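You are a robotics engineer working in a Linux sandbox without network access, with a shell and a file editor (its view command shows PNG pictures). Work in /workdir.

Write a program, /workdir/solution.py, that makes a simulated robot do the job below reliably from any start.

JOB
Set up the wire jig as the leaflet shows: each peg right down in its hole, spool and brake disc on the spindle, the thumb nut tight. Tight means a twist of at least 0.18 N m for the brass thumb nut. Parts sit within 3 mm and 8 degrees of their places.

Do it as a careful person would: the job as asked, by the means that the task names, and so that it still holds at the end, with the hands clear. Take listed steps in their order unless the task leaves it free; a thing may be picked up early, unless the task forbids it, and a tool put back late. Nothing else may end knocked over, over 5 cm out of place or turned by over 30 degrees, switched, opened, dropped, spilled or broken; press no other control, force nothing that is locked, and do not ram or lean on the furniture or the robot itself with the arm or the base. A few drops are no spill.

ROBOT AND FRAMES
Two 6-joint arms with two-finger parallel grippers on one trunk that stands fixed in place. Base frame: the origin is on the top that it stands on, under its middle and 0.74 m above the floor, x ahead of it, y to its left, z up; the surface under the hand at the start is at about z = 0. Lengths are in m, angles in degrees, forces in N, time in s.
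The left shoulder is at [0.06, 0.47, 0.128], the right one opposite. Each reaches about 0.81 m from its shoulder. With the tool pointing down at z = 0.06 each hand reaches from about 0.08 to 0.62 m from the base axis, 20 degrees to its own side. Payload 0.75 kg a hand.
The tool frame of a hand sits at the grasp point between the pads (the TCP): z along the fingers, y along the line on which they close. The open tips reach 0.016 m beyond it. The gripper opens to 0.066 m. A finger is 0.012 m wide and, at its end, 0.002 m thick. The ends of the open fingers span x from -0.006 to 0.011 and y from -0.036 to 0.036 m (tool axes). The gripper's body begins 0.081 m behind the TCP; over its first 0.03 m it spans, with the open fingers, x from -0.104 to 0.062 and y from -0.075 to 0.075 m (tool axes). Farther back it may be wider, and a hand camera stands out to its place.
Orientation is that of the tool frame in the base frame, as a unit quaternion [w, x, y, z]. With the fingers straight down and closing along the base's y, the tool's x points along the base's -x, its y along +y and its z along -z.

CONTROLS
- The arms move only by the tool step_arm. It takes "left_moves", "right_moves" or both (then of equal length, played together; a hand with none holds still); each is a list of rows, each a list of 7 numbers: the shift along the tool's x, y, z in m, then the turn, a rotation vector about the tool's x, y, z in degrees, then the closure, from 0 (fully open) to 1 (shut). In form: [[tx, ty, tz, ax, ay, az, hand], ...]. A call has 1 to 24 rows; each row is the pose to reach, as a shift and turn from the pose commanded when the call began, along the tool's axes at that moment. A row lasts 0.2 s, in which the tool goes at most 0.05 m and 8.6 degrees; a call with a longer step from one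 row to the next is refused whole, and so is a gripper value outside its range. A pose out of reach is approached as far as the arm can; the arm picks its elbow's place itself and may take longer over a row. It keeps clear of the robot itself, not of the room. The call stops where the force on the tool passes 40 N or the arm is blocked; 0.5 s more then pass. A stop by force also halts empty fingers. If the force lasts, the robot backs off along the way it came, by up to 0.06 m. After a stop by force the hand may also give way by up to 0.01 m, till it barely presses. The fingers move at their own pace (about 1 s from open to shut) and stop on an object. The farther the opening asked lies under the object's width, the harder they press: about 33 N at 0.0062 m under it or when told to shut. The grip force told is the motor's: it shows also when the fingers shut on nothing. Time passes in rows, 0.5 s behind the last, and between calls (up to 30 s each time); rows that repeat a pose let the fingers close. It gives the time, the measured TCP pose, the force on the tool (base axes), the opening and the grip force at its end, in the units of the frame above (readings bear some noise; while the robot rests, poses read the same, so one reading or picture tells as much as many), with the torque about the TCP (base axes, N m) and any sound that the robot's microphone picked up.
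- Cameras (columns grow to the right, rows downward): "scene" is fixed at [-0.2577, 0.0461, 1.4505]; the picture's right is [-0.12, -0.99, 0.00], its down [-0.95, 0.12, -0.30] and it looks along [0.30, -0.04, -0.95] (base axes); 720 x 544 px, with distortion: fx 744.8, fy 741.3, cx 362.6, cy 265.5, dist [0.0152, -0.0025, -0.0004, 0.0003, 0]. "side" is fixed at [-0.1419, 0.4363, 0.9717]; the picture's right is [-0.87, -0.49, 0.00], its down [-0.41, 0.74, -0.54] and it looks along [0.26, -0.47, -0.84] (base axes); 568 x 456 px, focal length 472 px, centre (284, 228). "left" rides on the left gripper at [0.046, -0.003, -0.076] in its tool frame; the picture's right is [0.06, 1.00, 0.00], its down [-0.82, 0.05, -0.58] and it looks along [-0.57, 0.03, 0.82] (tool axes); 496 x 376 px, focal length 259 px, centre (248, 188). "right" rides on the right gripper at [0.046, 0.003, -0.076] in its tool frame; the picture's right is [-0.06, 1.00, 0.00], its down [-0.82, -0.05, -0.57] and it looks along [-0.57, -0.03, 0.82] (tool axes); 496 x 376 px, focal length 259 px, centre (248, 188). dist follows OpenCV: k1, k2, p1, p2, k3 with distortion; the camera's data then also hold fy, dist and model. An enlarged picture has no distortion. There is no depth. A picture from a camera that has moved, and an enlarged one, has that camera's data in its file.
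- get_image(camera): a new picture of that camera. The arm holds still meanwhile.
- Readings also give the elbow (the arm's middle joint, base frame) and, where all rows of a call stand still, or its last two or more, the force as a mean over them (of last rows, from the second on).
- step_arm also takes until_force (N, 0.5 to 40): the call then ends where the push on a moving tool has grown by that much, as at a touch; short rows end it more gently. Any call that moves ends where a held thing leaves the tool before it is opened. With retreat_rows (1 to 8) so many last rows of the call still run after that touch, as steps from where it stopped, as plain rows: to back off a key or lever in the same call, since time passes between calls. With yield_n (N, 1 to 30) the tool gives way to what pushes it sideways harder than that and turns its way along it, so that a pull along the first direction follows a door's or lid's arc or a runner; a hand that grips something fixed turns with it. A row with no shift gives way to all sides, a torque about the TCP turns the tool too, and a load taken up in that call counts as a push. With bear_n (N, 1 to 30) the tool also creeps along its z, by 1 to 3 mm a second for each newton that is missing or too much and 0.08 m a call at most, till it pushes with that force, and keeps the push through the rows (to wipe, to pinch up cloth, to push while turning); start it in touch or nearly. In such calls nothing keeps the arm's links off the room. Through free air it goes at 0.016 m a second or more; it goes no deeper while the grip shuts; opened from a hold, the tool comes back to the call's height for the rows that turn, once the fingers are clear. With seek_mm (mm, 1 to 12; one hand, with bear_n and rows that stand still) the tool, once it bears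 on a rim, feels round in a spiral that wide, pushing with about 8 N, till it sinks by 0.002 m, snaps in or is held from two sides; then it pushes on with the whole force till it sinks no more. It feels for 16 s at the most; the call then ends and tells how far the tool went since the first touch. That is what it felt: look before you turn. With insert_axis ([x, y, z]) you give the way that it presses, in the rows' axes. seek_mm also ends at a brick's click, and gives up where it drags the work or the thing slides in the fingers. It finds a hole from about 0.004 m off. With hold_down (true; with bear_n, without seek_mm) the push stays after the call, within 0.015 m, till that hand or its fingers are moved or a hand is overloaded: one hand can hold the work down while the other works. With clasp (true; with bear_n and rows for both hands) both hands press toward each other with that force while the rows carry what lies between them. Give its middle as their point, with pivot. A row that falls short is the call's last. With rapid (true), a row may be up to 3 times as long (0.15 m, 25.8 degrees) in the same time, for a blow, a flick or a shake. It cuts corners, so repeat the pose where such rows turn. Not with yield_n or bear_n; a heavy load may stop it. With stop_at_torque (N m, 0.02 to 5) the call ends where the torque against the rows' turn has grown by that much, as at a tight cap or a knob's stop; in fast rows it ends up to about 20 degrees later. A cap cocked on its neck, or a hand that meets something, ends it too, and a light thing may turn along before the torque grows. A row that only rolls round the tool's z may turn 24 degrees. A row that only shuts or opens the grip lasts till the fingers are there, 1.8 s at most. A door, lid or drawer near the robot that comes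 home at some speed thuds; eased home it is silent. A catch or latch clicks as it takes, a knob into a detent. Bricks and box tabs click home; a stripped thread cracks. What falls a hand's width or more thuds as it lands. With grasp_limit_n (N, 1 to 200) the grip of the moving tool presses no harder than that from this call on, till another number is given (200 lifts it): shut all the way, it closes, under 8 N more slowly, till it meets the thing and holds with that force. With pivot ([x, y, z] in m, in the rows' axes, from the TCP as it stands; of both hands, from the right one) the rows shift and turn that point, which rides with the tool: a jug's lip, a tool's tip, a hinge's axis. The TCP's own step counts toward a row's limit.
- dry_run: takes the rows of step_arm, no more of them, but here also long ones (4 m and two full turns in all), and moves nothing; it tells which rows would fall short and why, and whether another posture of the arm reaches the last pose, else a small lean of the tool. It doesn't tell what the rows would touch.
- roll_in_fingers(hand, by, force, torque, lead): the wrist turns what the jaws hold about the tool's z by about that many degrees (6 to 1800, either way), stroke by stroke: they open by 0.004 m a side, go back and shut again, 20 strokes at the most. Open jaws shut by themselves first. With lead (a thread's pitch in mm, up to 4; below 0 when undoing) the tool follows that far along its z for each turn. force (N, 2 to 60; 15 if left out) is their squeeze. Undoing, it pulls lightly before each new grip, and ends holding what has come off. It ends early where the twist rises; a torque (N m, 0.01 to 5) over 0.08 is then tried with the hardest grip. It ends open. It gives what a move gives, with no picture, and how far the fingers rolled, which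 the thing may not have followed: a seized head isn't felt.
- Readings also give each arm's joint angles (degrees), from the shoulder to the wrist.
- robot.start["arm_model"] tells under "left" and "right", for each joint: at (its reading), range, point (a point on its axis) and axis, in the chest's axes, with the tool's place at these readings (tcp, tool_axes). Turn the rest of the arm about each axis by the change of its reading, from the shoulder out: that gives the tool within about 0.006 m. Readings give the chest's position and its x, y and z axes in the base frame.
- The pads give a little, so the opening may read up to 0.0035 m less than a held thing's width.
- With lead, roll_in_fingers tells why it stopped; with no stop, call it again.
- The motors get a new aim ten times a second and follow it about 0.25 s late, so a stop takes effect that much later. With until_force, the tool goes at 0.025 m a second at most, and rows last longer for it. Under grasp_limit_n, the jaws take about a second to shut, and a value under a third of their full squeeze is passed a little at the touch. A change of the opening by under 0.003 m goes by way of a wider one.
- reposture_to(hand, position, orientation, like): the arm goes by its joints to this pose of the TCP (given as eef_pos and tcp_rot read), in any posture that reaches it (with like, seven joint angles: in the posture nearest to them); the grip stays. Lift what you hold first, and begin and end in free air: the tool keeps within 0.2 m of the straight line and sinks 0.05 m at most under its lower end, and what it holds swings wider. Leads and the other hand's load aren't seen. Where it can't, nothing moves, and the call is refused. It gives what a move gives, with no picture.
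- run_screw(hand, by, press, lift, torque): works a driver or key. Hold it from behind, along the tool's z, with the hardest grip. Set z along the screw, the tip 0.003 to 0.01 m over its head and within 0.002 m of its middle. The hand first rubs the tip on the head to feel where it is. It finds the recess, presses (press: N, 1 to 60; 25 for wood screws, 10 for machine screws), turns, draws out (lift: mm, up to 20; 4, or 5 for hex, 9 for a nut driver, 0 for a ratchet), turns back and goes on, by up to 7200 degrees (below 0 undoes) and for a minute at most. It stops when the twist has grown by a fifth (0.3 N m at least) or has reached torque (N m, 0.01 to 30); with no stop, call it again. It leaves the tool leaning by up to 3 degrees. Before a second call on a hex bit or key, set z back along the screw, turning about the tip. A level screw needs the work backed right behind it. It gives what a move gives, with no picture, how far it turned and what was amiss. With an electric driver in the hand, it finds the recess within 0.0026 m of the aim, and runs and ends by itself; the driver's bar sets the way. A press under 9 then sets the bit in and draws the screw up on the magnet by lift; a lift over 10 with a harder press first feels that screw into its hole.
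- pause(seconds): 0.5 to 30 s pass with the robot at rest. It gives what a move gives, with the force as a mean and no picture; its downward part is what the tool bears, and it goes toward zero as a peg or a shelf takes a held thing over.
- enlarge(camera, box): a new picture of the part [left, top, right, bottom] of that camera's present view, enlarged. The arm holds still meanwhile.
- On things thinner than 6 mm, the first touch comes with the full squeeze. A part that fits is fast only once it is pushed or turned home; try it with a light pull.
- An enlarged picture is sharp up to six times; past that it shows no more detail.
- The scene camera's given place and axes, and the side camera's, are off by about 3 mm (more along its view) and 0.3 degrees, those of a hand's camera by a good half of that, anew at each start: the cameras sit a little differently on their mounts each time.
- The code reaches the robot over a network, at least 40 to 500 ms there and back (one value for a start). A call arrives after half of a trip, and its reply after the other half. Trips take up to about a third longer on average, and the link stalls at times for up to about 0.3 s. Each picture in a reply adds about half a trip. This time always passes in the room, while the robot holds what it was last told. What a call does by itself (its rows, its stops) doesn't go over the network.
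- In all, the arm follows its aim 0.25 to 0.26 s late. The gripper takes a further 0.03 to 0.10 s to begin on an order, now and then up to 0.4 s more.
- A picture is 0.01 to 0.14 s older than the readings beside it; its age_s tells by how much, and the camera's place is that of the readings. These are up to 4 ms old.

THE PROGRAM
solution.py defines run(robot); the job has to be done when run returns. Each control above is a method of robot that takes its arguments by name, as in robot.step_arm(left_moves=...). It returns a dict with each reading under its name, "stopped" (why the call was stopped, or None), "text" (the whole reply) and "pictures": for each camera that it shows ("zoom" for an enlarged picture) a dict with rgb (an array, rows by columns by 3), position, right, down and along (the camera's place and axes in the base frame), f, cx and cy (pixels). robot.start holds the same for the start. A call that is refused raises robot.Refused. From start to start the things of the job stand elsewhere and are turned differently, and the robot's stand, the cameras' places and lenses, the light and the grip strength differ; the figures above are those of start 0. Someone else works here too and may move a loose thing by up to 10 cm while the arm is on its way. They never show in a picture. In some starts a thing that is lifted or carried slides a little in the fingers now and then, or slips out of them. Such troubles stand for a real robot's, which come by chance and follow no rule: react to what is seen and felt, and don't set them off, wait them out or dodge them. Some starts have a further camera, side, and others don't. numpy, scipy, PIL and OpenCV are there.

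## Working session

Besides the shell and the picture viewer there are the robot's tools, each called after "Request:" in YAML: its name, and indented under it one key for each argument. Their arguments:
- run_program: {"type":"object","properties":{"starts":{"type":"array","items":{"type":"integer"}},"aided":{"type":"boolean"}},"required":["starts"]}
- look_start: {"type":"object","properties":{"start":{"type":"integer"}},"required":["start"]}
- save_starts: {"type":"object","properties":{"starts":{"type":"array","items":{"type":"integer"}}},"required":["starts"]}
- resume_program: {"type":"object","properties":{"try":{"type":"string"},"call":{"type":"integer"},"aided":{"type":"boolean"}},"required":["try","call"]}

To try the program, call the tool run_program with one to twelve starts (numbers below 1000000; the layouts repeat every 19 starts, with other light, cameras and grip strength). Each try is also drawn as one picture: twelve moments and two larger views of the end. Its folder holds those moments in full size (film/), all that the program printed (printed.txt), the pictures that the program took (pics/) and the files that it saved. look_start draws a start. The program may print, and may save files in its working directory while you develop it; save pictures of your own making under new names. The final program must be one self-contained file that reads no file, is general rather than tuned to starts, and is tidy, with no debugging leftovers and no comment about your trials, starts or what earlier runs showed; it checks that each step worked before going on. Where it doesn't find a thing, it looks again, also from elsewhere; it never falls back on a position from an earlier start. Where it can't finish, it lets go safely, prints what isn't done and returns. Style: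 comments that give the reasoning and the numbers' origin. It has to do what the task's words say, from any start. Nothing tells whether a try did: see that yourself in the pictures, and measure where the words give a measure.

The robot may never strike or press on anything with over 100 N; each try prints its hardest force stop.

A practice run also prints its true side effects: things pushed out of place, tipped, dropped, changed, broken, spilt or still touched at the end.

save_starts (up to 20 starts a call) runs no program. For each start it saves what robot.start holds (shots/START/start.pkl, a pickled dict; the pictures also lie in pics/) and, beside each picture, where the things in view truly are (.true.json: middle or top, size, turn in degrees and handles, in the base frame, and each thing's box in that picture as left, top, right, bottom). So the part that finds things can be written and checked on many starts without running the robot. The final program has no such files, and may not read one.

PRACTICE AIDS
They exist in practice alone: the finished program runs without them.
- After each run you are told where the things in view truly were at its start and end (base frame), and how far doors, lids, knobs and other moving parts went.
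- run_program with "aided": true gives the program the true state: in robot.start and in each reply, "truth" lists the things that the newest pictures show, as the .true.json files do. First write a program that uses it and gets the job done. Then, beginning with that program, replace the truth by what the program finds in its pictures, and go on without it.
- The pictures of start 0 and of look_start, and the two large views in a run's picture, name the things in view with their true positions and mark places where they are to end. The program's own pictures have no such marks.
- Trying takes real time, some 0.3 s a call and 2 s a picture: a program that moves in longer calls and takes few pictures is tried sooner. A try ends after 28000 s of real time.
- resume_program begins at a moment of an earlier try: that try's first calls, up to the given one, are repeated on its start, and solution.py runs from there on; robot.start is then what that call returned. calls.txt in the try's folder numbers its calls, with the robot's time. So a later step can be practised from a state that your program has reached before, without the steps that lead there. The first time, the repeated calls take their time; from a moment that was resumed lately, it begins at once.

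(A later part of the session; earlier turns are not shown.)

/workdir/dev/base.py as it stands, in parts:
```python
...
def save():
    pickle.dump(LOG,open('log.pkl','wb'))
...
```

Request:
run_program:
  starts: [537,538,539,540,541,542,543,544,545,546,547,548]

```text
start 537: the program ran to its end; ended at 748 s after 508 calls; force stops 0; side effects: none; picture: runs/041_start537/film.png
truly, at the start (base frame, m): large black peg middle [0.241, 0.23, 0.025], turned -91.0 degrees; large black peg middle [0.29, 0.129, 0.025], turned -91.0 degrees; medium red peg middle [0.19, 0.18, 0.025], turned -91.0 degrees; medium red peg middle [0.291, 0.229, 0.025], turned -91.0 degrees; medium red peg middle [0.24, 0.13, 0.025], turned -91.0 degrees; small white peg middle [0.191, 0.23, 0.025], turned -91.0 degrees; small white peg middle [0.29, 0.179, 0.025], turned -91.0 degrees; small white peg middle [0.19, 0.13, 0.025], turned -91.0 degrees; small white peg middle [0.24, 0.18, 0.025], turned -91.0 degrees; jig wire spool middle [0.134, -0.2, 0.013], turned -9.0 degrees; brake disc middle [0.319, -0.256, 0.005], turned -96.0 degrees; brass thumb nut middle [0.468, -0.422, 0.007], turned 8.0 degrees; brass wire spool middle [0.63, -0.545, 0.013], turned -90.0 degrees; copper wire spool middle [0.66, -0.465, 0.013], turned -90.0 degrees; peg block middle [0.24, 0.18, 0.011], turned -91.0 degrees; leaflet middle [0.564, 0.03, 0.133], turned -97.0 degrees
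truly, at the end (base frame, m): large black peg middle [0.357, -0.047, 0.03], turned -90.0 degrees; large black peg middle [0.357, 0.017, 0.03], turned -90.0 degrees; medium red peg middle [0.325, -0.079, 0.03], turned -90.0 degrees; medium red peg middle [0.325, 0.049, 0.03], turned -106.0 degrees; medium red peg middle [0.261, -0.015, 0.03], turned -90.0 degrees; small white peg middle [0.325, -0.015, 0.03], turned -90.0 degrees; small white peg middle [0.293, -0.047, 0.03], turned -105.0 degrees; small white peg middle [0.389, -0.015, 0.03], turned -74.0 degrees; small white peg middle [0.293, 0.017, 0.03], turned -91.0 degrees; jig wire spool middle [0.325, -0.143, 0.031], turned -34.0 degrees; brake disc middle [0.325, -0.143, 0.049], turned -91.0 degrees; brass thumb nut middle [0.325, -0.143, 0.061], turned 38.0 degrees; peg block middle [0.24, 0.18, 0.011], turned -91.0 degrees
All parts are seen in their places, and the thumb nut is tight.

start 538: the program ran to its end; ended at 685 s after 499 calls; force stops 0; side effects: none; picture: runs/041_start538/film.png
truly, at the start (base frame, m): large black peg middle [0.308, 0.407, 0.025], turned -87.0 degrees; large black peg middle [0.363, 0.31, 0.025], turned -87.0 degrees; medium red peg middle [0.261, 0.355, 0.025], turned -87.0 degrees; medium red peg middle [0.358, 0.41, 0.025], turned -87.0 degrees; medium red peg middle [0.313, 0.307, 0.025], turned -87.0 degrees; small white peg middle [0.258, 0.405, 0.025], turned -87.0 degrees; small white peg middle [0.361, 0.36, 0.025], turned -87.0 degrees; small white peg middle [0.263, 0.305, 0.025], turned -87.0 degrees; small white peg middle [0.311, 0.357, 0.025], turned -87.0 degrees; jig wire spool middle [0.172, -0.123, 0.013], turned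 13.0 degrees; brake disc middle [0.323, -0.167, 0.005], turned -175.0 degrees; brass thumb nut middle [0.215, -0.211, 0.007], turned -152.0 degrees; brass wire spool middle [0.53, -0.445, 0.013], turned -90.0 degrees; copper wire spool middle [0.56, -0.365, 0.013], turned -90.0 degrees; peg block middle [0.311, 0.357, 0.011], turned -87.0 degrees; leaflet middle [0.506, -0.066, 0.133], turned -86.0 degrees
truly, at the end (base frame, m): large black peg middle [0.257, 0.117, 0.03], turned -132.0 degrees; large black peg middle [0.257, 0.053, 0.03], turned -117.0 degrees; medium red peg middle [0.161, 0.085, 0.03], turned -135.0 degrees; medium red peg middle [0.225, 0.021, 0.03], turned -147.0 degrees; medium red peg middle [0.225, 0.149, 0.03], turned -120.0 degrees; small white peg middle [0.193, 0.117, 0.03], turned -147.0 degrees; small white peg middle [0.193, 0.053, 0.03], turned -146.0 degrees; small white peg middle [0.225, 0.085, 0.03], turned -102.0 degrees; small white peg middle [0.289, 0.085, 0.03], turned -118.0 degrees; jig wire spool middle [0.225, -0.043, 0.031], turned 12.0 degrees; brake disc middle [0.225, -0.043, 0.049], turned -145.0 degrees; brass thumb nut middle [0.225, -0.043, 0.061], turned -153.0 degrees; peg block middle [0.31, 0.356, 0.011], turned -87.0 degrees; brass wire spool middle [0.53, -0.445, 0.013], turned -90.0 degrees; copper wire spool middle [0.56, -0.365, 0.013], turned -90.0 degrees
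All parts are seen in their places, and the thumb nut is tight.

start 539: the program ran to its end; ended at 720 s after 509 calls; force stops 0; side effects: none; picture: runs/041_start539/film.png
truly, at the start (base frame, m): large black peg middle [0.287, 0.302, 0.025], turned -96.0 degrees; large black peg middle [0.327, 0.198, 0.025], turned -96.0 degrees; medium red peg middle [0.232, 0.257, 0.025], turned -96.0 degrees; medium red peg middle [0.337, 0.297, 0.025], turned -96.0 degrees; medium red peg middle [0.277, 0.202, 0.025], turned -96.0 degrees; small white peg middle [0.237, 0.307, 0.025], turned -96.0 degrees; small white peg middle [0.332, 0.247, 0.025], turned -96.0 degrees; small white peg middle [0.227, 0.207, 0.025], turned -96.0 degrees; small white peg middle [0.282, 0.252, 0.025], turned -96.0 degrees; jig wire spool middle [0.067, -0.308, 0.013], turned -156.0 degrees; brake disc middle [0.35, -0.297, 0.005], turned 87.0 degrees; brass thumb nut middle [0.222, -0.239, 0.007], turned 116.0 degrees; brass wire spool middle [0.48, -0.495, 0.013], turned -90.0 degrees; copper wire spool middle [0.51, -0.415, 0.013], turned -90.0 degrees; peg block middle [0.282, 0.252, 0.011], turned -96.0 degrees; stepped side panel middle [0.305, -0.873, 0.106], turned -90.0 degrees
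truly, at the end (base frame, m): large black peg middle [0.207, 0.003, 0.03], turned -139.0 degrees; large black peg middle [0.207, 0.067, 0.03], turned -125.0 degrees; medium red peg middle [0.111, 0.035, 0.03], turned -139.0 degrees; medium red peg middle [0.175, -0.029, 0.03], turned -140.0 degrees; medium red peg middle [0.175, 0.099, 0.03], turned -125.0 degrees; small white peg middle [0.143, 0.003, 0.03], turned -126.0 degrees; small white peg middle [0.143, 0.067, 0.03], turned -123.0 degrees; small white peg middle [0.239, 0.035, 0.03], turned -111.0 degrees; small white peg middle [0.175, 0.035, 0.03], turned -125.0 degrees; jig wire spool middle [0.175, -0.092, 0.031], turned -172.0 degrees; brake disc middle [0.175, -0.093, 0.049], turned 132.0 degrees; brass thumb nut middle [0.175, -0.093, 0.061], turned 116.0 degrees; peg block middle [0.282, 0.251, 0.011], turned -95.0 degrees; brass wire spool middle [0.48, -0.495, 0.013], turned -90.0 degrees; copper wire spool middle [0.51, -0.415, 0.013], turned -90.0 degrees; black earring card middle [0.171, -0.843, 0.039], turned -90.0 degrees
All parts are seen in their places, and the thumb nut is tight.

start 540: the program ran to its end; ended at 692 s after 539 calls; force stops 0; side effects: none; picture: runs/041_start540/film.png
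truly, at the start (base frame, m): large black peg middle [0.308, 0.343, 0.025], turned -118.0 degrees; large black peg middle [0.306, 0.231, 0.025], turned -118.0 degrees; medium red peg middle [0.241, 0.322, 0.025], turned -118.0 degrees; medium red peg middle [0.353, 0.319, 0.025], turned -118.0 degrees; medium red peg middle [0.262, 0.254, 0.025], turned -118.0 degrees; small white peg middle [0.264, 0.366, 0.025], turned -118.0 degrees; small white peg middle [0.329, 0.275, 0.025], turned -118.0 degrees; small white peg middle [0.217, 0.278, 0.025], turned -118.0 degrees; small white peg middle [0.285, 0.299, 0.025], turned -118.0 degrees; jig wire spool middle [0.345, -0.213, 0.013], turned -112.0 degrees; brake disc middle [0.439, -0.269, 0.005], turned -95.0 degrees; brass thumb nut middle [0.431, -0.333, 0.007], turned 69.0 degrees; peg block middle [0.285, 0.299, 0.011], turned -118.0 degrees; leaflet middle [0.603, -0.017, 0.133], turned -95.0 degrees
truly, at the end (base frame, m): large black peg middle [0.357, 0.003, 0.03], turned -147.0 degrees; large black peg middle [0.357, 0.067, 0.03], turned -133.0 degrees; medium red peg middle [0.261, 0.035, 0.03], turned -133.0 degrees; medium red peg middle [0.325, -0.029, 0.03], turned -147.0 degrees; medium red peg middle [0.325, 0.099, 0.03], turned -132.0 degrees; small white peg middle [0.293, 0.067, 0.03], turned -146.0 degrees; small white peg middle [0.325, 0.035, 0.03], turned -148.0 degrees; small white peg middle [0.293, 0.003, 0.03], turned -133.0 degrees; small white peg middle [0.389, 0.035, 0.03], turned -133.0 degrees; jig wire spool middle [0.325, -0.093, 0.031], turned -97.0 degrees; brake disc middle [0.325, -0.093, 0.049], turned -83.0 degrees; brass thumb nut middle [0.325, -0.093, 0.061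], turned 90.0 degrees; peg block middle [0.286, 0.298, 0.011], turned -118.0 degrees
Trouble: the brake disc is no longer where it was.
All parts are seen in their places, and the thumb nut is tight.

start 541: the program ran to its end; ended at 830 s after 519 calls; force stops 0; side effects: none; picture: runs/041_start541/film.png
truly, at the start (base frame, m): large black peg middle [0.288, 0.274, 0.025], turned -74.0 degrees; large black peg middle [0.363, 0.192, 0.025], turned -74.0 degrees; medium red peg middle [0.253, 0.212, 0.025], turned -74.0 degrees; medium red peg middle [0.336, 0.288, 0.025], turned -74.0 degrees; medium red peg middle [0.315, 0.178, 0.025], turned -74.0 degrees; small white peg middle [0.24, 0.261, 0.025], turned -74.0 degrees; small white peg middle [0.349, 0.24, 0.025], turned -74.0 degrees; small white peg middle [0.267, 0.164, 0.025], turned -74.0 degrees; small white peg middle [0.301, 0.226, 0.025], turned -74.0 degrees; jig wire spool middle [0.098, -0.264, 0.013], turned -166.0 degrees; brake disc middle [0.274, -0.254, 0.005], turned 49.0 degrees; brass thumb nut middle [0.324, -0.351, 0.007], turned 131.0 degrees; leaflet middle [0.518, -0.042, 0.133], turned -92.0 degrees; peg block middle [0.301, 0.226, 0.011], turned -74.0 degrees
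truly, at the end (base frame, m): large black peg middle [0.257, 0.017, 0.03], turned -88.0 degrees; large black peg middle [0.257, -0.047, 0.03], turned -103.0 degrees; medium red peg middle [0.161, -0.015, 0.03], turned -88.0 degrees; medium red peg middle [0.225, -0.079, 0.03], turned -119.0 degrees; medium red peg middle [0.225, 0.049, 0.03], turned -103.0 degrees; small white peg middle [0.225, -0.015, 0.03], turned -104.0 degrees; small white peg middle [0.289, -0.015, 0.03], turned -89.0 degrees; small white peg middle [0.193, -0.047, 0.03], turned -88.0 degrees; small white peg middle [0.193, 0.017, 0.03], turned -104.0 degrees; jig wire spool middle [0.225, -0.143, 0.031], turned 179.0 degrees; brake disc middle [0.225, -0.143, 0.049], turned 64.0 degrees; brass thumb nut middle [0.225, -0.143, 0.061], turned 145.0 degrees; peg block middle [0.3, 0.225, 0.011], turned -74.0 degrees; brass wire spool middle [0.53, -0.545, 0.013], turned -90.0 degrees; copper wire spool middle [0.56, -0.465, 0.013], turned -90.0 degrees
All parts are seen in their places, and the thumb nut is tight.

start 542: the program ran to its end; ended at 758 s after 516 calls; force stops 0; side effects: none; picture: runs/041_start542/film.png
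truly, at the start (base frame, m): large black peg middle [0.331, 0.316, 0.025], turned -96.0 degrees; large black peg middle [0.37, 0.212, 0.025], turned -96.0 degrees; medium red peg middle [0.276, 0.272, 0.025], turned -96.0 degrees; medium red peg middle [0.381, 0.311, 0.025], turned -96.0 degrees; medium red peg middle [0.321, 0.217, 0.025], turned -96.0 degrees; small white peg middle [0.281, 0.322, 0.025], turned -96.0 degrees; small white peg middle [0.376, 0.261, 0.025], turned -96.0 degrees; small white peg middle [0.271, 0.222, 0.025], turned -96.0 degrees; small white peg middle [0.326, 0.267, 0.025], turned -96.0 degrees; jig wire spool middle [0.091, -0.24, 0.013], turned 116.0 degrees; brake disc middle [0.418, -0.274, 0.005], turned 119.0 degrees; brass thumb nut middle [0.303, -0.366, 0.007], turned 162.0 degrees; brass wire spool middle [0.58, -0.545, 0.013], turned -90.0 degrees; copper wire spool middle [0.61, -0.465, 0.013], turned -90.0 degrees; peg block middle [0.326, 0.267, 0.011], turned -96.0 degrees
truly, at the end (base frame, m): large black peg middle [0.307, -0.047, 0.03], turned -126.0 degrees; large black peg middle [0.307, 0.017, 0.03], turned -111.0 degrees; medium red peg middle [0.275, -0.079, 0.03], turned -123.0 degrees; medium red peg middle [0.275, 0.049, 0.03], turned -126.0 degrees; medium red peg middle [0.211, -0.015, 0.03], turned -126.0 degrees; small white peg middle [0.339, -0.015, 0.03], turned -126.0 degrees; small white peg middle [0.275, -0.015, 0.03], turned -126.0 degrees; small white peg middle [0.243, -0.047, 0.03], turned -125.0 degrees; small white peg middle [0.243, 0.017, 0.03], turned -141.0 degrees; jig wire spool middle [0.275, -0.143, 0.031], turned 102.0 degrees; brake disc middle [0.275, -0.143, 0.049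], turned 149.0 degrees; brass thumb nut middle [0.275, -0.143, 0.061], turned 172.0 degrees; peg block middle [0.325, 0.266, 0.011], turned -96.0 degrees; brass wire spool middle [0.58, -0.545, 0.013], turned -90.0 degrees; copper wire spool middle [0.61, -0.465, 0.013], turned -90.0 degrees
All parts are seen in their places, and the thumb nut is tight.

start 543: the program ran to its end; ended at 798 s after 532 calls; force stops 0; side effects: none; picture: runs/041_start543/film.png
truly, at the start (base frame, m): large black peg middle [0.328, 0.331, 0.025], turned -104.0 degrees; large black peg middle [0.351, 0.221, 0.025], turned -104.0 degrees; medium red peg middle [0.267, 0.295, 0.025], turned -104.0 degrees; medium red peg middle [0.376, 0.318, 0.025], turned -104.0 degrees; medium red peg middle [0.303, 0.234, 0.025], turned -104.0 degrees; small white peg middle [0.28, 0.343, 0.025], turned -104.0 degrees; small white peg middle [0.364, 0.27, 0.025], turned -104.0 degrees; small white peg middle [0.255, 0.246, 0.025], turned -104.0 degrees; small white peg middle [0.316, 0.282, 0.025], turned -104.0 degrees; jig wire spool middle [0.117, -0.165, 0.013], turned -97.0 degrees; brake disc middle [0.288, -0.238, 0.005], turned -57.0 degrees; brass thumb nut middle [0.194, -0.308, 0.007], turned -162.0 degrees; brass wire spool middle [0.53, -0.495, 0.013], turned -90.0 degrees; copper wire spool middle [0.56, -0.415, 0.013], turned -90.0 degrees; peg block middle [0.316, 0.282, 0.011], turned -104.0 degrees; black earring card middle [0.221, -0.843, 0.039], turned -90.0 degrees
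truly, at the end (base frame, m): large black peg middle [0.257, 0.067, 0.03], turned -135.0 degrees; large black peg middle [0.257, 0.003, 0.03], turned -119.0 degrees; medium red peg middle [0.161, 0.035, 0.03], turned -134.0 degrees; medium red peg middle [0.225, 0.099, 0.03], turned -140.0 degrees; medium red peg middle [0.225, -0.029, 0.03], turned -135.0 degrees; small white peg middle [0.289, 0.035, 0.03], turned -134.0 degrees; small white peg middle [0.225, 0.035, 0.03], turned -150.0 degrees; small white peg middle [0.193, 0.003, 0.03], turned -135.0 degrees; small white peg middle [0.193, 0.067, 0.03], turned -154.0 degrees; jig wire spool middle [0.225, -0.093, 0.031], turned -111.0 degrees; brake disc middle [0.225, -0.093, 0.049], turned -42.0 degrees; brass thumb nut middle [0.225, -0.093, 0.061], turned -163.0 degrees; peg block middle [0.316, 0.282, 0.011], turned -104.0 degrees; brass wire spool middle [0.53, -0.495, 0.013], turned -90.0 degrees; copper wire spool middle [0.56, -0.415, 0.013], turned -90.0 degrees; black earring card middle [0.221, -0.843, 0.039], turned -90.0 degrees
All parts are seen in their places, and the thumb nut is tight.

start 544: the program ran to its end; ended at 849 s after 540 calls; force stops 0; side effects: none; picture: runs/041_start544/film.png
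truly, at the start (base frame, m): large black peg middle [0.327, 0.226, 0.025], turned -96.0 degrees; large black peg middle [0.366, 0.121, 0.025], turned -96.0 degrees; medium red peg middle [0.272, 0.182, 0.025], turned -96.0 degrees; medium red peg middle [0.376, 0.221, 0.025], turned -96.0 degrees; medium red peg middle [0.316, 0.127, 0.025], turned -96.0 degrees; small white peg middle [0.277, 0.232, 0.025], turned -96.0 degrees; small white peg middle [0.371, 0.171, 0.025], turned -96.0 degrees; small white peg middle [0.266, 0.132, 0.025], turned -96.0 degrees; small white peg middle [0.321, 0.176, 0.025], turned -96.0 degrees; jig wire spool middle [0.173, -0.315, 0.013], turned -64.0 degrees; brake disc middle [0.268, -0.317, 0.005], turned 180.0 degrees; brass thumb nut middle [0.281, -0.251, 0.007], turned -94.0 degrees; leaflet middle [0.487, -0.146, 0.133], turned -84.0 degrees; peg block middle [0.321, 0.176, 0.011], turned -96.0 degrees
truly, at the end (base frame, m): large black peg middle [0.257, 0.017, 0.03], turned -112.0 degrees; large black peg middle [0.257, -0.047, 0.03], turned -98.0 degrees; medium red peg middle [0.161, -0.015, 0.03], turned -110.0 degrees; medium red peg middle [0.225, -0.079, 0.03], turned -126.0 degrees; medium red peg middle [0.225, 0.049, 0.03], turned -111.0 degrees; small white peg middle [0.225, -0.015, 0.03], turned -125.0 degrees; small white peg middle [0.193, -0.047, 0.03], turned -142.0 degrees; small white peg middle [0.193, 0.017, 0.03], turned -112.0 degrees; small white peg middle [0.289, -0.015, 0.03], turned -112.0 degrees; jig wire spool middle [0.225, -0.143, 0.031], turned -63.0 degrees; brake disc middle [0.225, -0.143, 0.049], turned -150.0 degrees; brass thumb nut middle [0.225, -0.143, 0.061], turned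 -97.0 degrees; brass wire spool middle [0.53, -0.545, 0.013], turned -90.0 degrees; peg block middle [0.321, 0.177, 0.011], turned -97.0 degrees; copper wire spool middle [0.56, -0.465, 0.013], turned -90.0 degrees; leaflet middle [0.487, -0.146, 0.133], turned -84.0 degrees
All parts are seen in their places, and the thumb nut is tight.

start 545: the program ran to its end; ended at 800 s after 531 calls; force stops 0; side effects: none; picture: runs/041_start545/film.png
truly, at the start (base frame, m): large black peg middle [0.216, 0.268, 0.025], turned -88.0 degrees; large black peg middle [0.27, 0.17, 0.025], turned -88.0 degrees; medium red peg middle [0.168, 0.217, 0.025], turned -88.0 degrees; medium red peg middle [0.266, 0.27, 0.025], turned -88.0 degrees; medium red peg middle [0.22, 0.169, 0.025], turned -88.0 degrees; small white peg middle [0.166, 0.267, 0.025], turned -88.0 degrees; small white peg middle [0.268, 0.22, 0.025], turned -88.0 degrees; small white peg middle [0.17, 0.167, 0.025], turned -88.0 degrees; small white peg middle [0.218, 0.218, 0.025], turned -88.0 degrees; jig wire spool middle [0.109, -0.211, 0.013], turned 26.0 degrees; brake disc middle [0.344, -0.273, 0.005], turned -96.0 degrees; brass thumb nut middle [0.388, -0.358, 0.007], turned 58.0 degrees; leaflet middle [0.535, 0.068, 0.133], turned -77.0 degrees; peg block middle [0.218, 0.218, 0.011], turned -88.0 degrees
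truly, at the end (base frame, m): large black peg middle [0.357, -0.047, 0.03], turned -87.0 degrees; large black peg middle [0.357, 0.017, 0.03], turned -88.0 degrees; medium red peg middle [0.325, 0.049, 0.03], turned -88.0 degrees; medium red peg middle [0.325, -0.079, 0.03], turned -103.0 degrees; medium red peg middle [0.261, -0.015, 0.03], turned -88.0 degrees; small white peg middle [0.389, -0.015, 0.03], turned -88.0 degrees; small white peg middle [0.293, 0.017, 0.03], turned -103.0 degrees; small white peg middle [0.293, -0.047, 0.03], turned -73.0 degrees; small white peg middle [0.325, -0.015, 0.03], turned -88.0 degrees; jig wire spool middle [0.325, -0.143, 0.031], turned -5.0 degrees; brake disc middle [0.325, -0.143, 0.049], turned -93.0 degrees; brass thumb nut middle [0.325, -0.143, 0.061], turned 70.0 degrees; peg block middle [0.219, 0.218, 0.011], turned -88.0 degrees
All parts are seen in their places, and the thumb nut is tight.

start 546: the program ran to its end; ended at 777 s after 523 calls; force stops 0; side effects: none; picture: runs/041_start546/film.png
truly, at the start (base frame, m): large black peg middle [0.147, 0.326, 0.025], turned -71.0 degrees; large black peg middle [0.227, 0.247, 0.025], turned -71.0 degrees; medium red peg middle [0.116, 0.262, 0.025], turned -71.0 degrees; medium red peg middle [0.195, 0.342, 0.025], turned -71.0 degrees; medium red peg middle [0.179, 0.231, 0.025], turned -71.0 degrees; small white peg middle [0.1, 0.31, 0.025], turned -71.0 degrees; small white peg middle [0.211, 0.294, 0.025], turned -71.0 degrees; small white peg middle [0.132, 0.215, 0.025], turned -71.0 degrees; small white peg middle [0.163, 0.278, 0.025], turned -71.0 degrees; jig wire spool middle [0.112, -0.267, 0.013], turned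 -90.0 degrees; brake disc middle [0.337, -0.284, 0.005], turned -75.0 degrees; brass thumb nut middle [0.24, -0.27, 0.007], turned -70.0 degrees; brass wire spool middle [0.48, -0.495, 0.013], turned -90.0 degrees; copper wire spool middle [0.51, -0.415, 0.013], turned -90.0 degrees; peg block middle [0.163, 0.278, 0.011], turned -71.0 degrees; stepped side panel middle [0.305, -0.873, 0.106], turned -90.0 degrees
truly, at the end (base frame, m): large black peg middle [0.207, 0.067, 0.03], turned -86.0 degrees; large black peg middle [0.207, 0.003, 0.03], turned -86.0 degrees; medium red peg middle [0.111, 0.035, 0.03], turned -84.0 degrees; medium red peg middle [0.175, 0.099, 0.03], turned -102.0 degrees; medium red peg middle [0.175, -0.029, 0.03], turned -86.0 degrees; small white peg middle [0.239, 0.035, 0.03], turned -71.0 degrees; small white peg middle [0.175, 0.035, 0.03], turned -101.0 degrees; small white peg middle [0.143, 0.067, 0.03], turned -71.0 degrees; small white peg middle [0.143, 0.003, 0.03], turned -87.0 degrees; jig wire spool middle [0.175, -0.093, 0.031], turned -90.0 degrees; brake disc middle [0.175, -0.093, 0.049], turned -30.0 degrees; brass thumb nut middle [0.175, -0.093, 0.061], turned -60.0 degrees; peg block middle [0.163, 0.277, 0.011], turned -71.0 degrees; brass wire spool middle [0.48, -0.495, 0.013], turned -90.0 degrees; copper wire spool middle [0.51, -0.415, 0.013], turned -90.0 degrees; black earring card middle [0.171, -0.843, 0.039], turned -90.0 degrees
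All parts are seen in their places, and the thumb nut is tight.

start 547: the program ran to its end; ended at 654 s after 509 calls; force stops 0; side effects: none; picture: runs/041_start547/film.png
truly, at the start (base frame, m): large black peg middle [0.405, 0.35, 0.025], turned -74.0 degrees; large black peg middle [0.481, 0.268, 0.025], turned -74.0 degrees; medium red peg middle [0.371, 0.288, 0.025], turned -74.0 degrees; medium red peg middle [0.453, 0.364, 0.025], turned -74.0 degrees; medium red peg middle [0.433, 0.254, 0.025], turned -74.0 degrees; small white peg middle [0.357, 0.336, 0.025], turned -74.0 degrees; small white peg middle [0.467, 0.316, 0.025], turned -74.0 degrees; small white peg middle [0.385, 0.24, 0.025], turned -74.0 degrees; small white peg middle [0.419, 0.302, 0.025], turned -74.0 degrees; jig wire spool middle [0.274, -0.169, 0.013], turned -24.0 degrees; brake disc middle [0.449, -0.131, 0.005], turned -94.0 degrees; brass thumb nut middle [0.474, -0.333, 0.007], turned 38.0 degrees; brass wire spool middle [0.63, -0.445, 0.013], turned -90.0 degrees; peg block middle [0.419, 0.302, 0.011], turned -74.0 degrees; copper wire spool middle [0.66, -0.365, 0.013], turned -90.0 degrees
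truly, at the end (base frame, m): large black peg middle [0.357, 0.053, 0.03], turned -118.0 degrees; large black peg middle [0.357, 0.117, 0.03], turned -89.0 degrees; medium red peg middle [0.261, 0.085, 0.03], turned -104.0 degrees; medium red peg middle [0.325, 0.021, 0.03], turned -119.0 degrees; medium red peg middle [0.325, 0.149, 0.03], turned -89.0 degrees; small white peg middle [0.389, 0.085, 0.03], turned -89.0 degrees; small white peg middle [0.293, 0.053, 0.03], turned -119.0 degrees; small white peg middle [0.293, 0.117, 0.03], turned -103.0 degrees; small white peg middle [0.325, 0.085, 0.03], turned -104.0 degrees; jig wire spool middle [0.325, -0.043, 0.031], turned -24.0 degrees; brake disc middle [0.325, -0.043, 0.049], turned -78.0 degrees; brass thumb nut middle [0.325, -0.043, 0.061], turned 64.0 degrees; peg block middle [0.418, 0.301, 0.011], turned -74.0 degrees
All parts are seen in their places, and the thumb nut is tight.

start 548: the program ran to its end; ended at 713 s after 530 calls; force stops 0; side effects: none; picture: runs/041_start548/film.png
truly, at the start (base frame, m): large black peg middle [0.12, 0.26, 0.025], turned -102.0 degrees; large black peg middle [0.149, 0.152, 0.025], turned -102.0 degrees; medium red peg middle [0.061, 0.221, 0.025], turned -102.0 degrees; medium red peg middle [0.169, 0.25, 0.025], turned -102.0 degrees; medium red peg middle [0.1, 0.162, 0.025], turned -102.0 degrees; small white peg middle [0.071, 0.27, 0.025], turned -102.0 degrees; small white peg middle [0.159, 0.201, 0.025], turned -102.0 degrees; small white peg middle [0.051, 0.172, 0.025], turned -102.0 degrees; small white peg middle [0.11, 0.211, 0.025], turned -102.0 degrees; jig wire spool middle [0.113, -0.245, 0.013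], turned -93.0 degrees; brake disc middle [0.344, -0.333, 0.005], turned 61.0 degrees; brass thumb nut middle [0.042, -0.303, 0.007], turned -139.0 degrees; brass wire spool middle [0.48, -0.545, 0.013], turned -90.0 degrees; copper wire spool middle [0.51, -0.465, 0.013], turned -90.0 degrees; peg block middle [0.11, 0.211, 0.011], turned -102.0 degrees; leaflet middle [0.388, -0.078, 0.133], turned -89.0 degrees
truly, at the end (base frame, m): large black peg middle [0.207, -0.047, 0.03], turned -102.0 degrees; large black peg middle [0.207, 0.017, 0.03], turned -102.0 degrees; medium red peg middle [0.175, -0.079, 0.03], turned -87.0 degrees; medium red peg middle [0.175, 0.049, 0.03], turned -116.0 degrees; medium red peg middle [0.111, -0.015, 0.03], turned -102.0 degrees; small white peg middle [0.143, 0.017, 0.03], turned -86.0 degrees; small white peg middle [0.175, -0.015, 0.03], turned -101.0 degrees; small white peg middle [0.239, -0.015, 0.03], turned -86.0 degrees; small white peg middle [0.143, -0.047, 0.03], turned -102.0 degrees; jig wire spool middle [0.175, -0.142, 0.031], turned -93.0 degrees; brake disc middle [0.175, -0.143, 0.049], turned -134.0 degrees; brass thumb nut middle [0.175, -0.143, 0.061], turned 173.0 degrees; brass wire spool middle [0.48, -0.545, 0.013], turned -90.0 degrees; copper wire spool middle [0.51, -0.465, 0.013], turned -90.0 degrees; peg block middle [0.111, 0.211, 0.011], turned -101.0 degrees; leaflet middle [0.388, -0.078, 0.133], turned -89.0 degrees
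All parts are seen in their places, and the thumb nut is tight.
```

```bash
cd /workdir && cmp solution.py dev/good_040.py && echo same && wc -l solution.py && ls runs | tail -5 && ls runs/040_start535 && cat runs/040_start535/printed.txt | head -60 && grep -n -i -B6 -A6 "left the tool" runs/040_start535/calls.txt | cut -c1-260 | head -60; for s in 526 540; do echo == $s; cat runs/04*_start$s/printed.txt | head -30; done
```

```text
same
1942 solution.py
041_start544
041_start545
041_start546
041_start547
041_start548
calls.txt
film
film.png
pics
printed.txt
solution.py
Trouble: the right arm was stopped: stopped in row 3 (right hand): the held thing left the tool; the commanded pose is now the measured one.
All parts are seen in their places, and the thumb nut is tight.
== 526
Trouble: the white peg is no longer where it was.
All parts are seen in their places, and the thumb nut is tight.
== 540
Trouble: the brake disc is no longer where it was.
All parts are seen in their places, and the thumb nut is tight.
```

View /workdir/runs/040_start535/film.png

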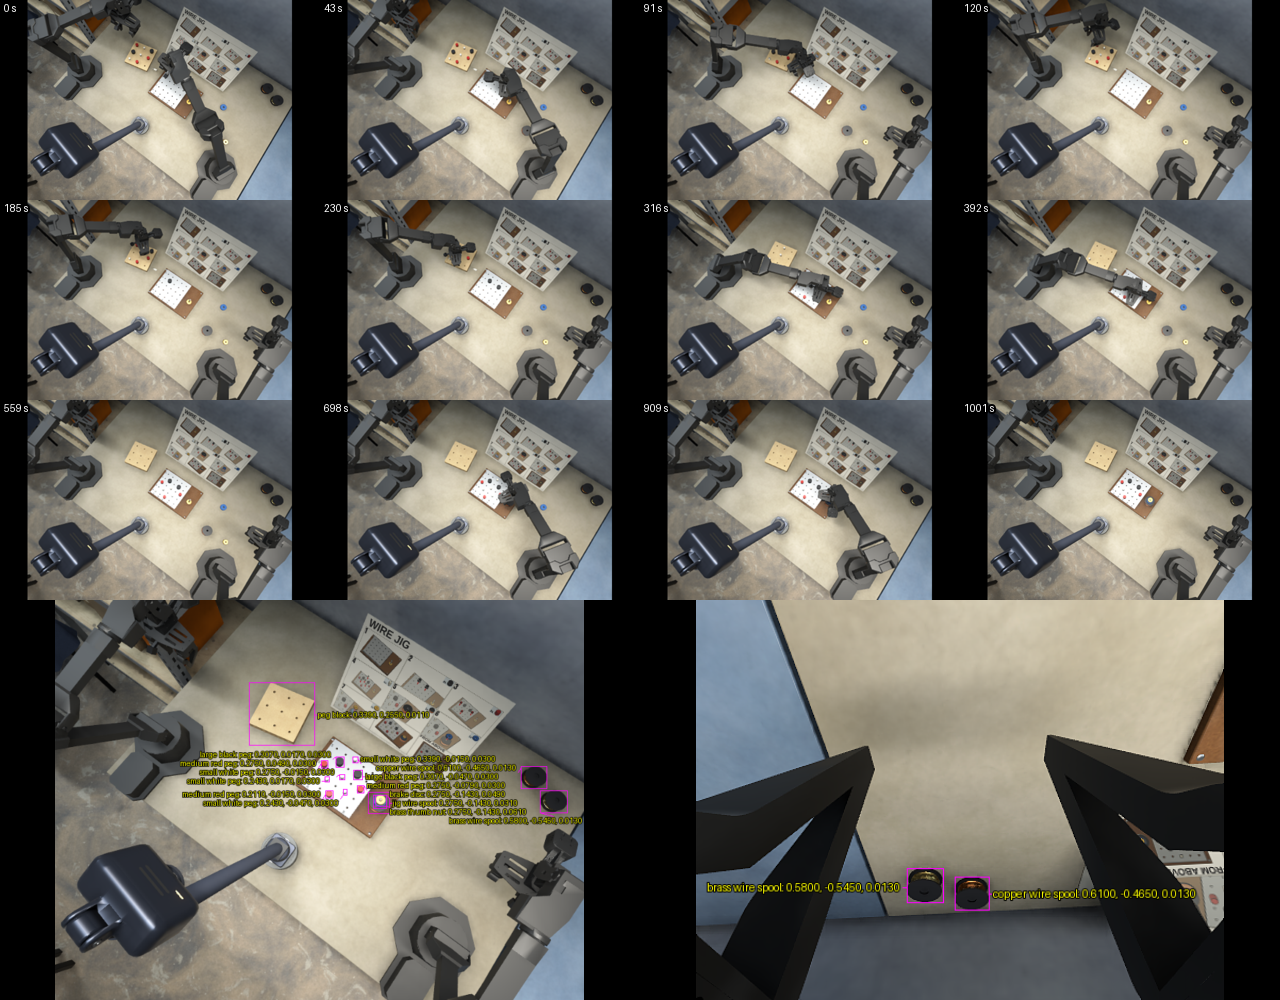

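```bash
cd /workdir/runs/040_start535 && wc -l calls.txt && head -3 calls.txt | cut -c1-240 && grep -n -i -E "stop|left the" calls.txt | grep -v stop_at_torque | cut -c1-220 | head -20; ls pics | grep png | tail -70 | tr '\n' ' '; echo; awk 'NR>1' calls.txt | tail -230 | cut -c1-150 | head -130
```

```text
636 calls.txt
1 11.3 s step_arm
2 15.3 s step_arm
3 15.5 s enlarge
435_right.png 436_zoom.png 439_zoom.png 443_zoom.png 456_right.png 457_zoom.png 460_right.png 461_zoom.png 464_zoom.png 465_zoom.png 466_zoom.png 467_zoom.png 468_zoom.png 469_zoom.png 470_zoom.png 471_zoom.png 475_zoom.png 479_zoom.png 488_right.png 489_zoom.png 494_zoom.png 500_right.png 501_zoom.png 505_zoom.png 507_zoom.png 508_zoom.png 509_zoom.png 510_zoom.png 511_zoom.png 512_zoom.png 513_zoom.png 514_zoom.png 517_zoom.png 521_zoom.png 532_right.png 533_zoom.png 538_zoom.png 544_right.png 545_zoom.png 548_zoom.png 553_zoom.png 563_right.png 564_zoom.png 569_zoom.png 648_right.png 649_zoom.png 652_left.png 653_zoom.png 656_left.png 657_zoom.png 658_left.png 659_zoom.png 660_left.png 661_zoom.png 664_left.png 665_zoom.png 666_left.png 667_zoom.png 668_left.png 669_zoom.png 670_left.png 671_zoom.png 672_left.png 673_zoom.png 674_left.png 675_zoom.png 676_left.png 677_zoom.png 680_left.png 681_zoom.png 
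407 625.7 s step_arm
408 626.9 s step_arm
409 628.2 s step_arm
410 629.7 s step_arm
411 631.1 s step_arm
412 633.1 s step_arm
413 634.3 s pause
414 634.5 s get_image
415 634.9 s enlarge
416 638.6 s step_arm
417 639.9 s pause
418 640.1 s get_image
419 640.5 s enlarge
420 646.5 s step_arm
421 647.6 s step_arm
422 647.8 s enlarge
423 648.2 s enlarge
424 648.5 s enlarge
425 648.9 s enlarge
426 649.2 s enlarge
427 649.5 s enlarge
428 649.9 s enlarge
429 650.2 s enlarge
430 662.8 s step_arm
431 664.0 s pause
432 664.3 s enlarge
433 667.3 s step_arm
434 668.5 s step_arm
435 669.7 s pause
436 670.0 s enlarge
437 672.0 s step_arm
438 673.1 s step_arm
439 674.6 s step_arm
440 676.2 s step_arm
441 677.5 s step_arm
442 679.9 s step_arm
443 680.8 s step_arm
444 682.1 s pause
445 682.3 s get_image
446 682.7 s enlarge
447 683.9 s step_arm
448 685.5 s step_arm
449 688.9 s step_arm
450 690.1 s pause
451 690.3 s enlarge
452 691.8 s step_arm
453 693.2 s step_arm
454 694.7 s step_arm
455 696.1 s step_arm
456 697.3 s pause
457 697.6 s get_image
458 698.0 s enlarge
459 701.5 s step_arm
460 702.7 s pause
461 703.0 s enlarge
462 707.9 s step_arm
463 708.1 s enlarge
464 708.5 s enlarge
465 708.8 s enlarge
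466 709.2 s enlarge
467 709.5 s enlarge
468 709.8 s enlarge
469 710.2 s enlarge
470 710.5 s enlarge
471 720.7 s step_arm
472 721.9 s pause
473 722.2 s enlarge
474 725.5 s step_arm
475 726.8 s step_arm
476 728.1 s pause
477 728.3 s enlarge
478 730.3 s step_arm
479 731.3 s step_arm
480 732.4 s step_arm
481 734.0 s step_arm
482 735.6 s step_arm
483 736.9 s step_arm
484 738.9 s step_arm
485 739.9 s step_arm
486 741.1 s pause
487 741.4 s get_image
488 741.7 s enlarge
489 743.4 s step_arm
490 745.1 s step_arm
491 747.0 s step_arm
492 748.2 s pause
493 748.5 s enlarge
494 749.9 s step_arm
495 751.2 s step_arm
496 752.8 s step_arm
497 754.1 s step_arm
498 755.3 s pause
499 755.6 s get_image
500 756.0 s enlarge
501 762.0 s step_arm
502 763.2 s pause
503 763.5 s enlarge
504 769.6 s step_arm
505 770.9 s step_arm
506 772.0 s step_arm
507 773.3 s pause
508 773.5 s enlarge
509 775.5 s step_arm
510 776.7 s step_arm
511 778.2 s step_arm
512 779.8 s step_arm
513 781.3 s step_arm
514 784.3 s step_arm
515 785.2 s step_arm
516 786.5 s pause
517 786.7 s get_image
518 787.1 s enlarge
519 788.5 s step_arm
520 790.0 s step_arm
521 791.2 s step_arm
522 792.4 s pause
523 792.6 s enlarge
524 794.2 s step_arm
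525 799.7 s step_arm
526 800.9 s step_arm
527 802.8 s step_arm
528 806.8 s step_arm
529 807.9 s step_arm
530 809.8 s step_arm
531 810.8 s step_arm
532 819.5 s step_arm
533 820.6 s step_arm
534 822.2 s step_arm
535 826.2 s step_arm
536 827.2 s step_arm
```

```bash
cd /workdir/runs/040_start535 && python3 -c "
from PIL import Image, ImageDraw
import glob,os
fs=[f for f in sorted(glob.glob('pics/*.png')) if 405<=int(os.path.basename(f)[:3])<=570]
fs=[f for f in fs if 'right' in f or int(os.path.basename(f)[:3]) in (439,443,464,475,479,494,505,517,521,538,548,553,569)]
W,H=240,182
im=Image.new('RGB',(W*6,H*((len(fs)+5)//6)))
for i,f in enumerate(fs):
    t=Image.open(f).convert('RGB').resize((W,H)); ImageDraw.Draw(t).text((3,3),os.path.basename(f),fill=(255,0,0)); im.paste(t,(i%6*W,i//6*H))
im.save('/tmp/slip535.png'); print(len(fs))
"
```

```text
22
```

View /tmp/slip535.png

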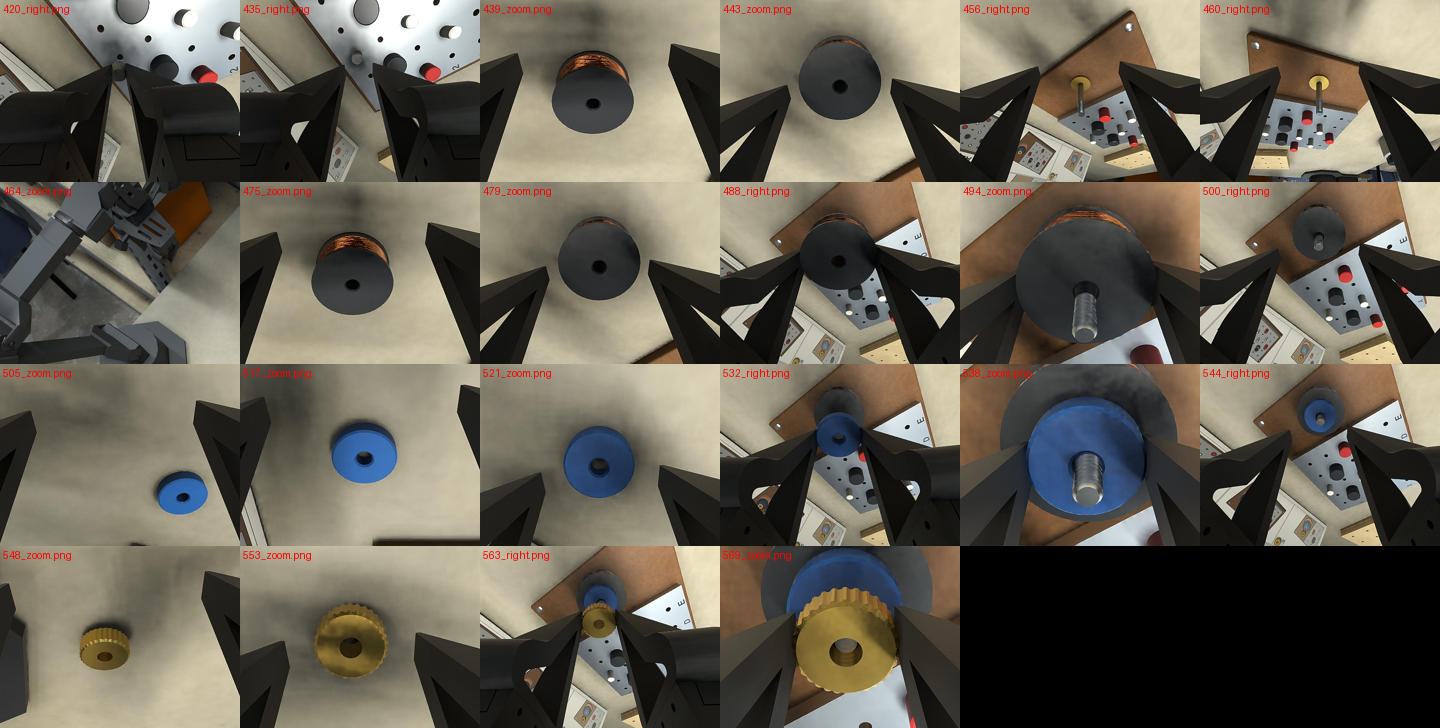

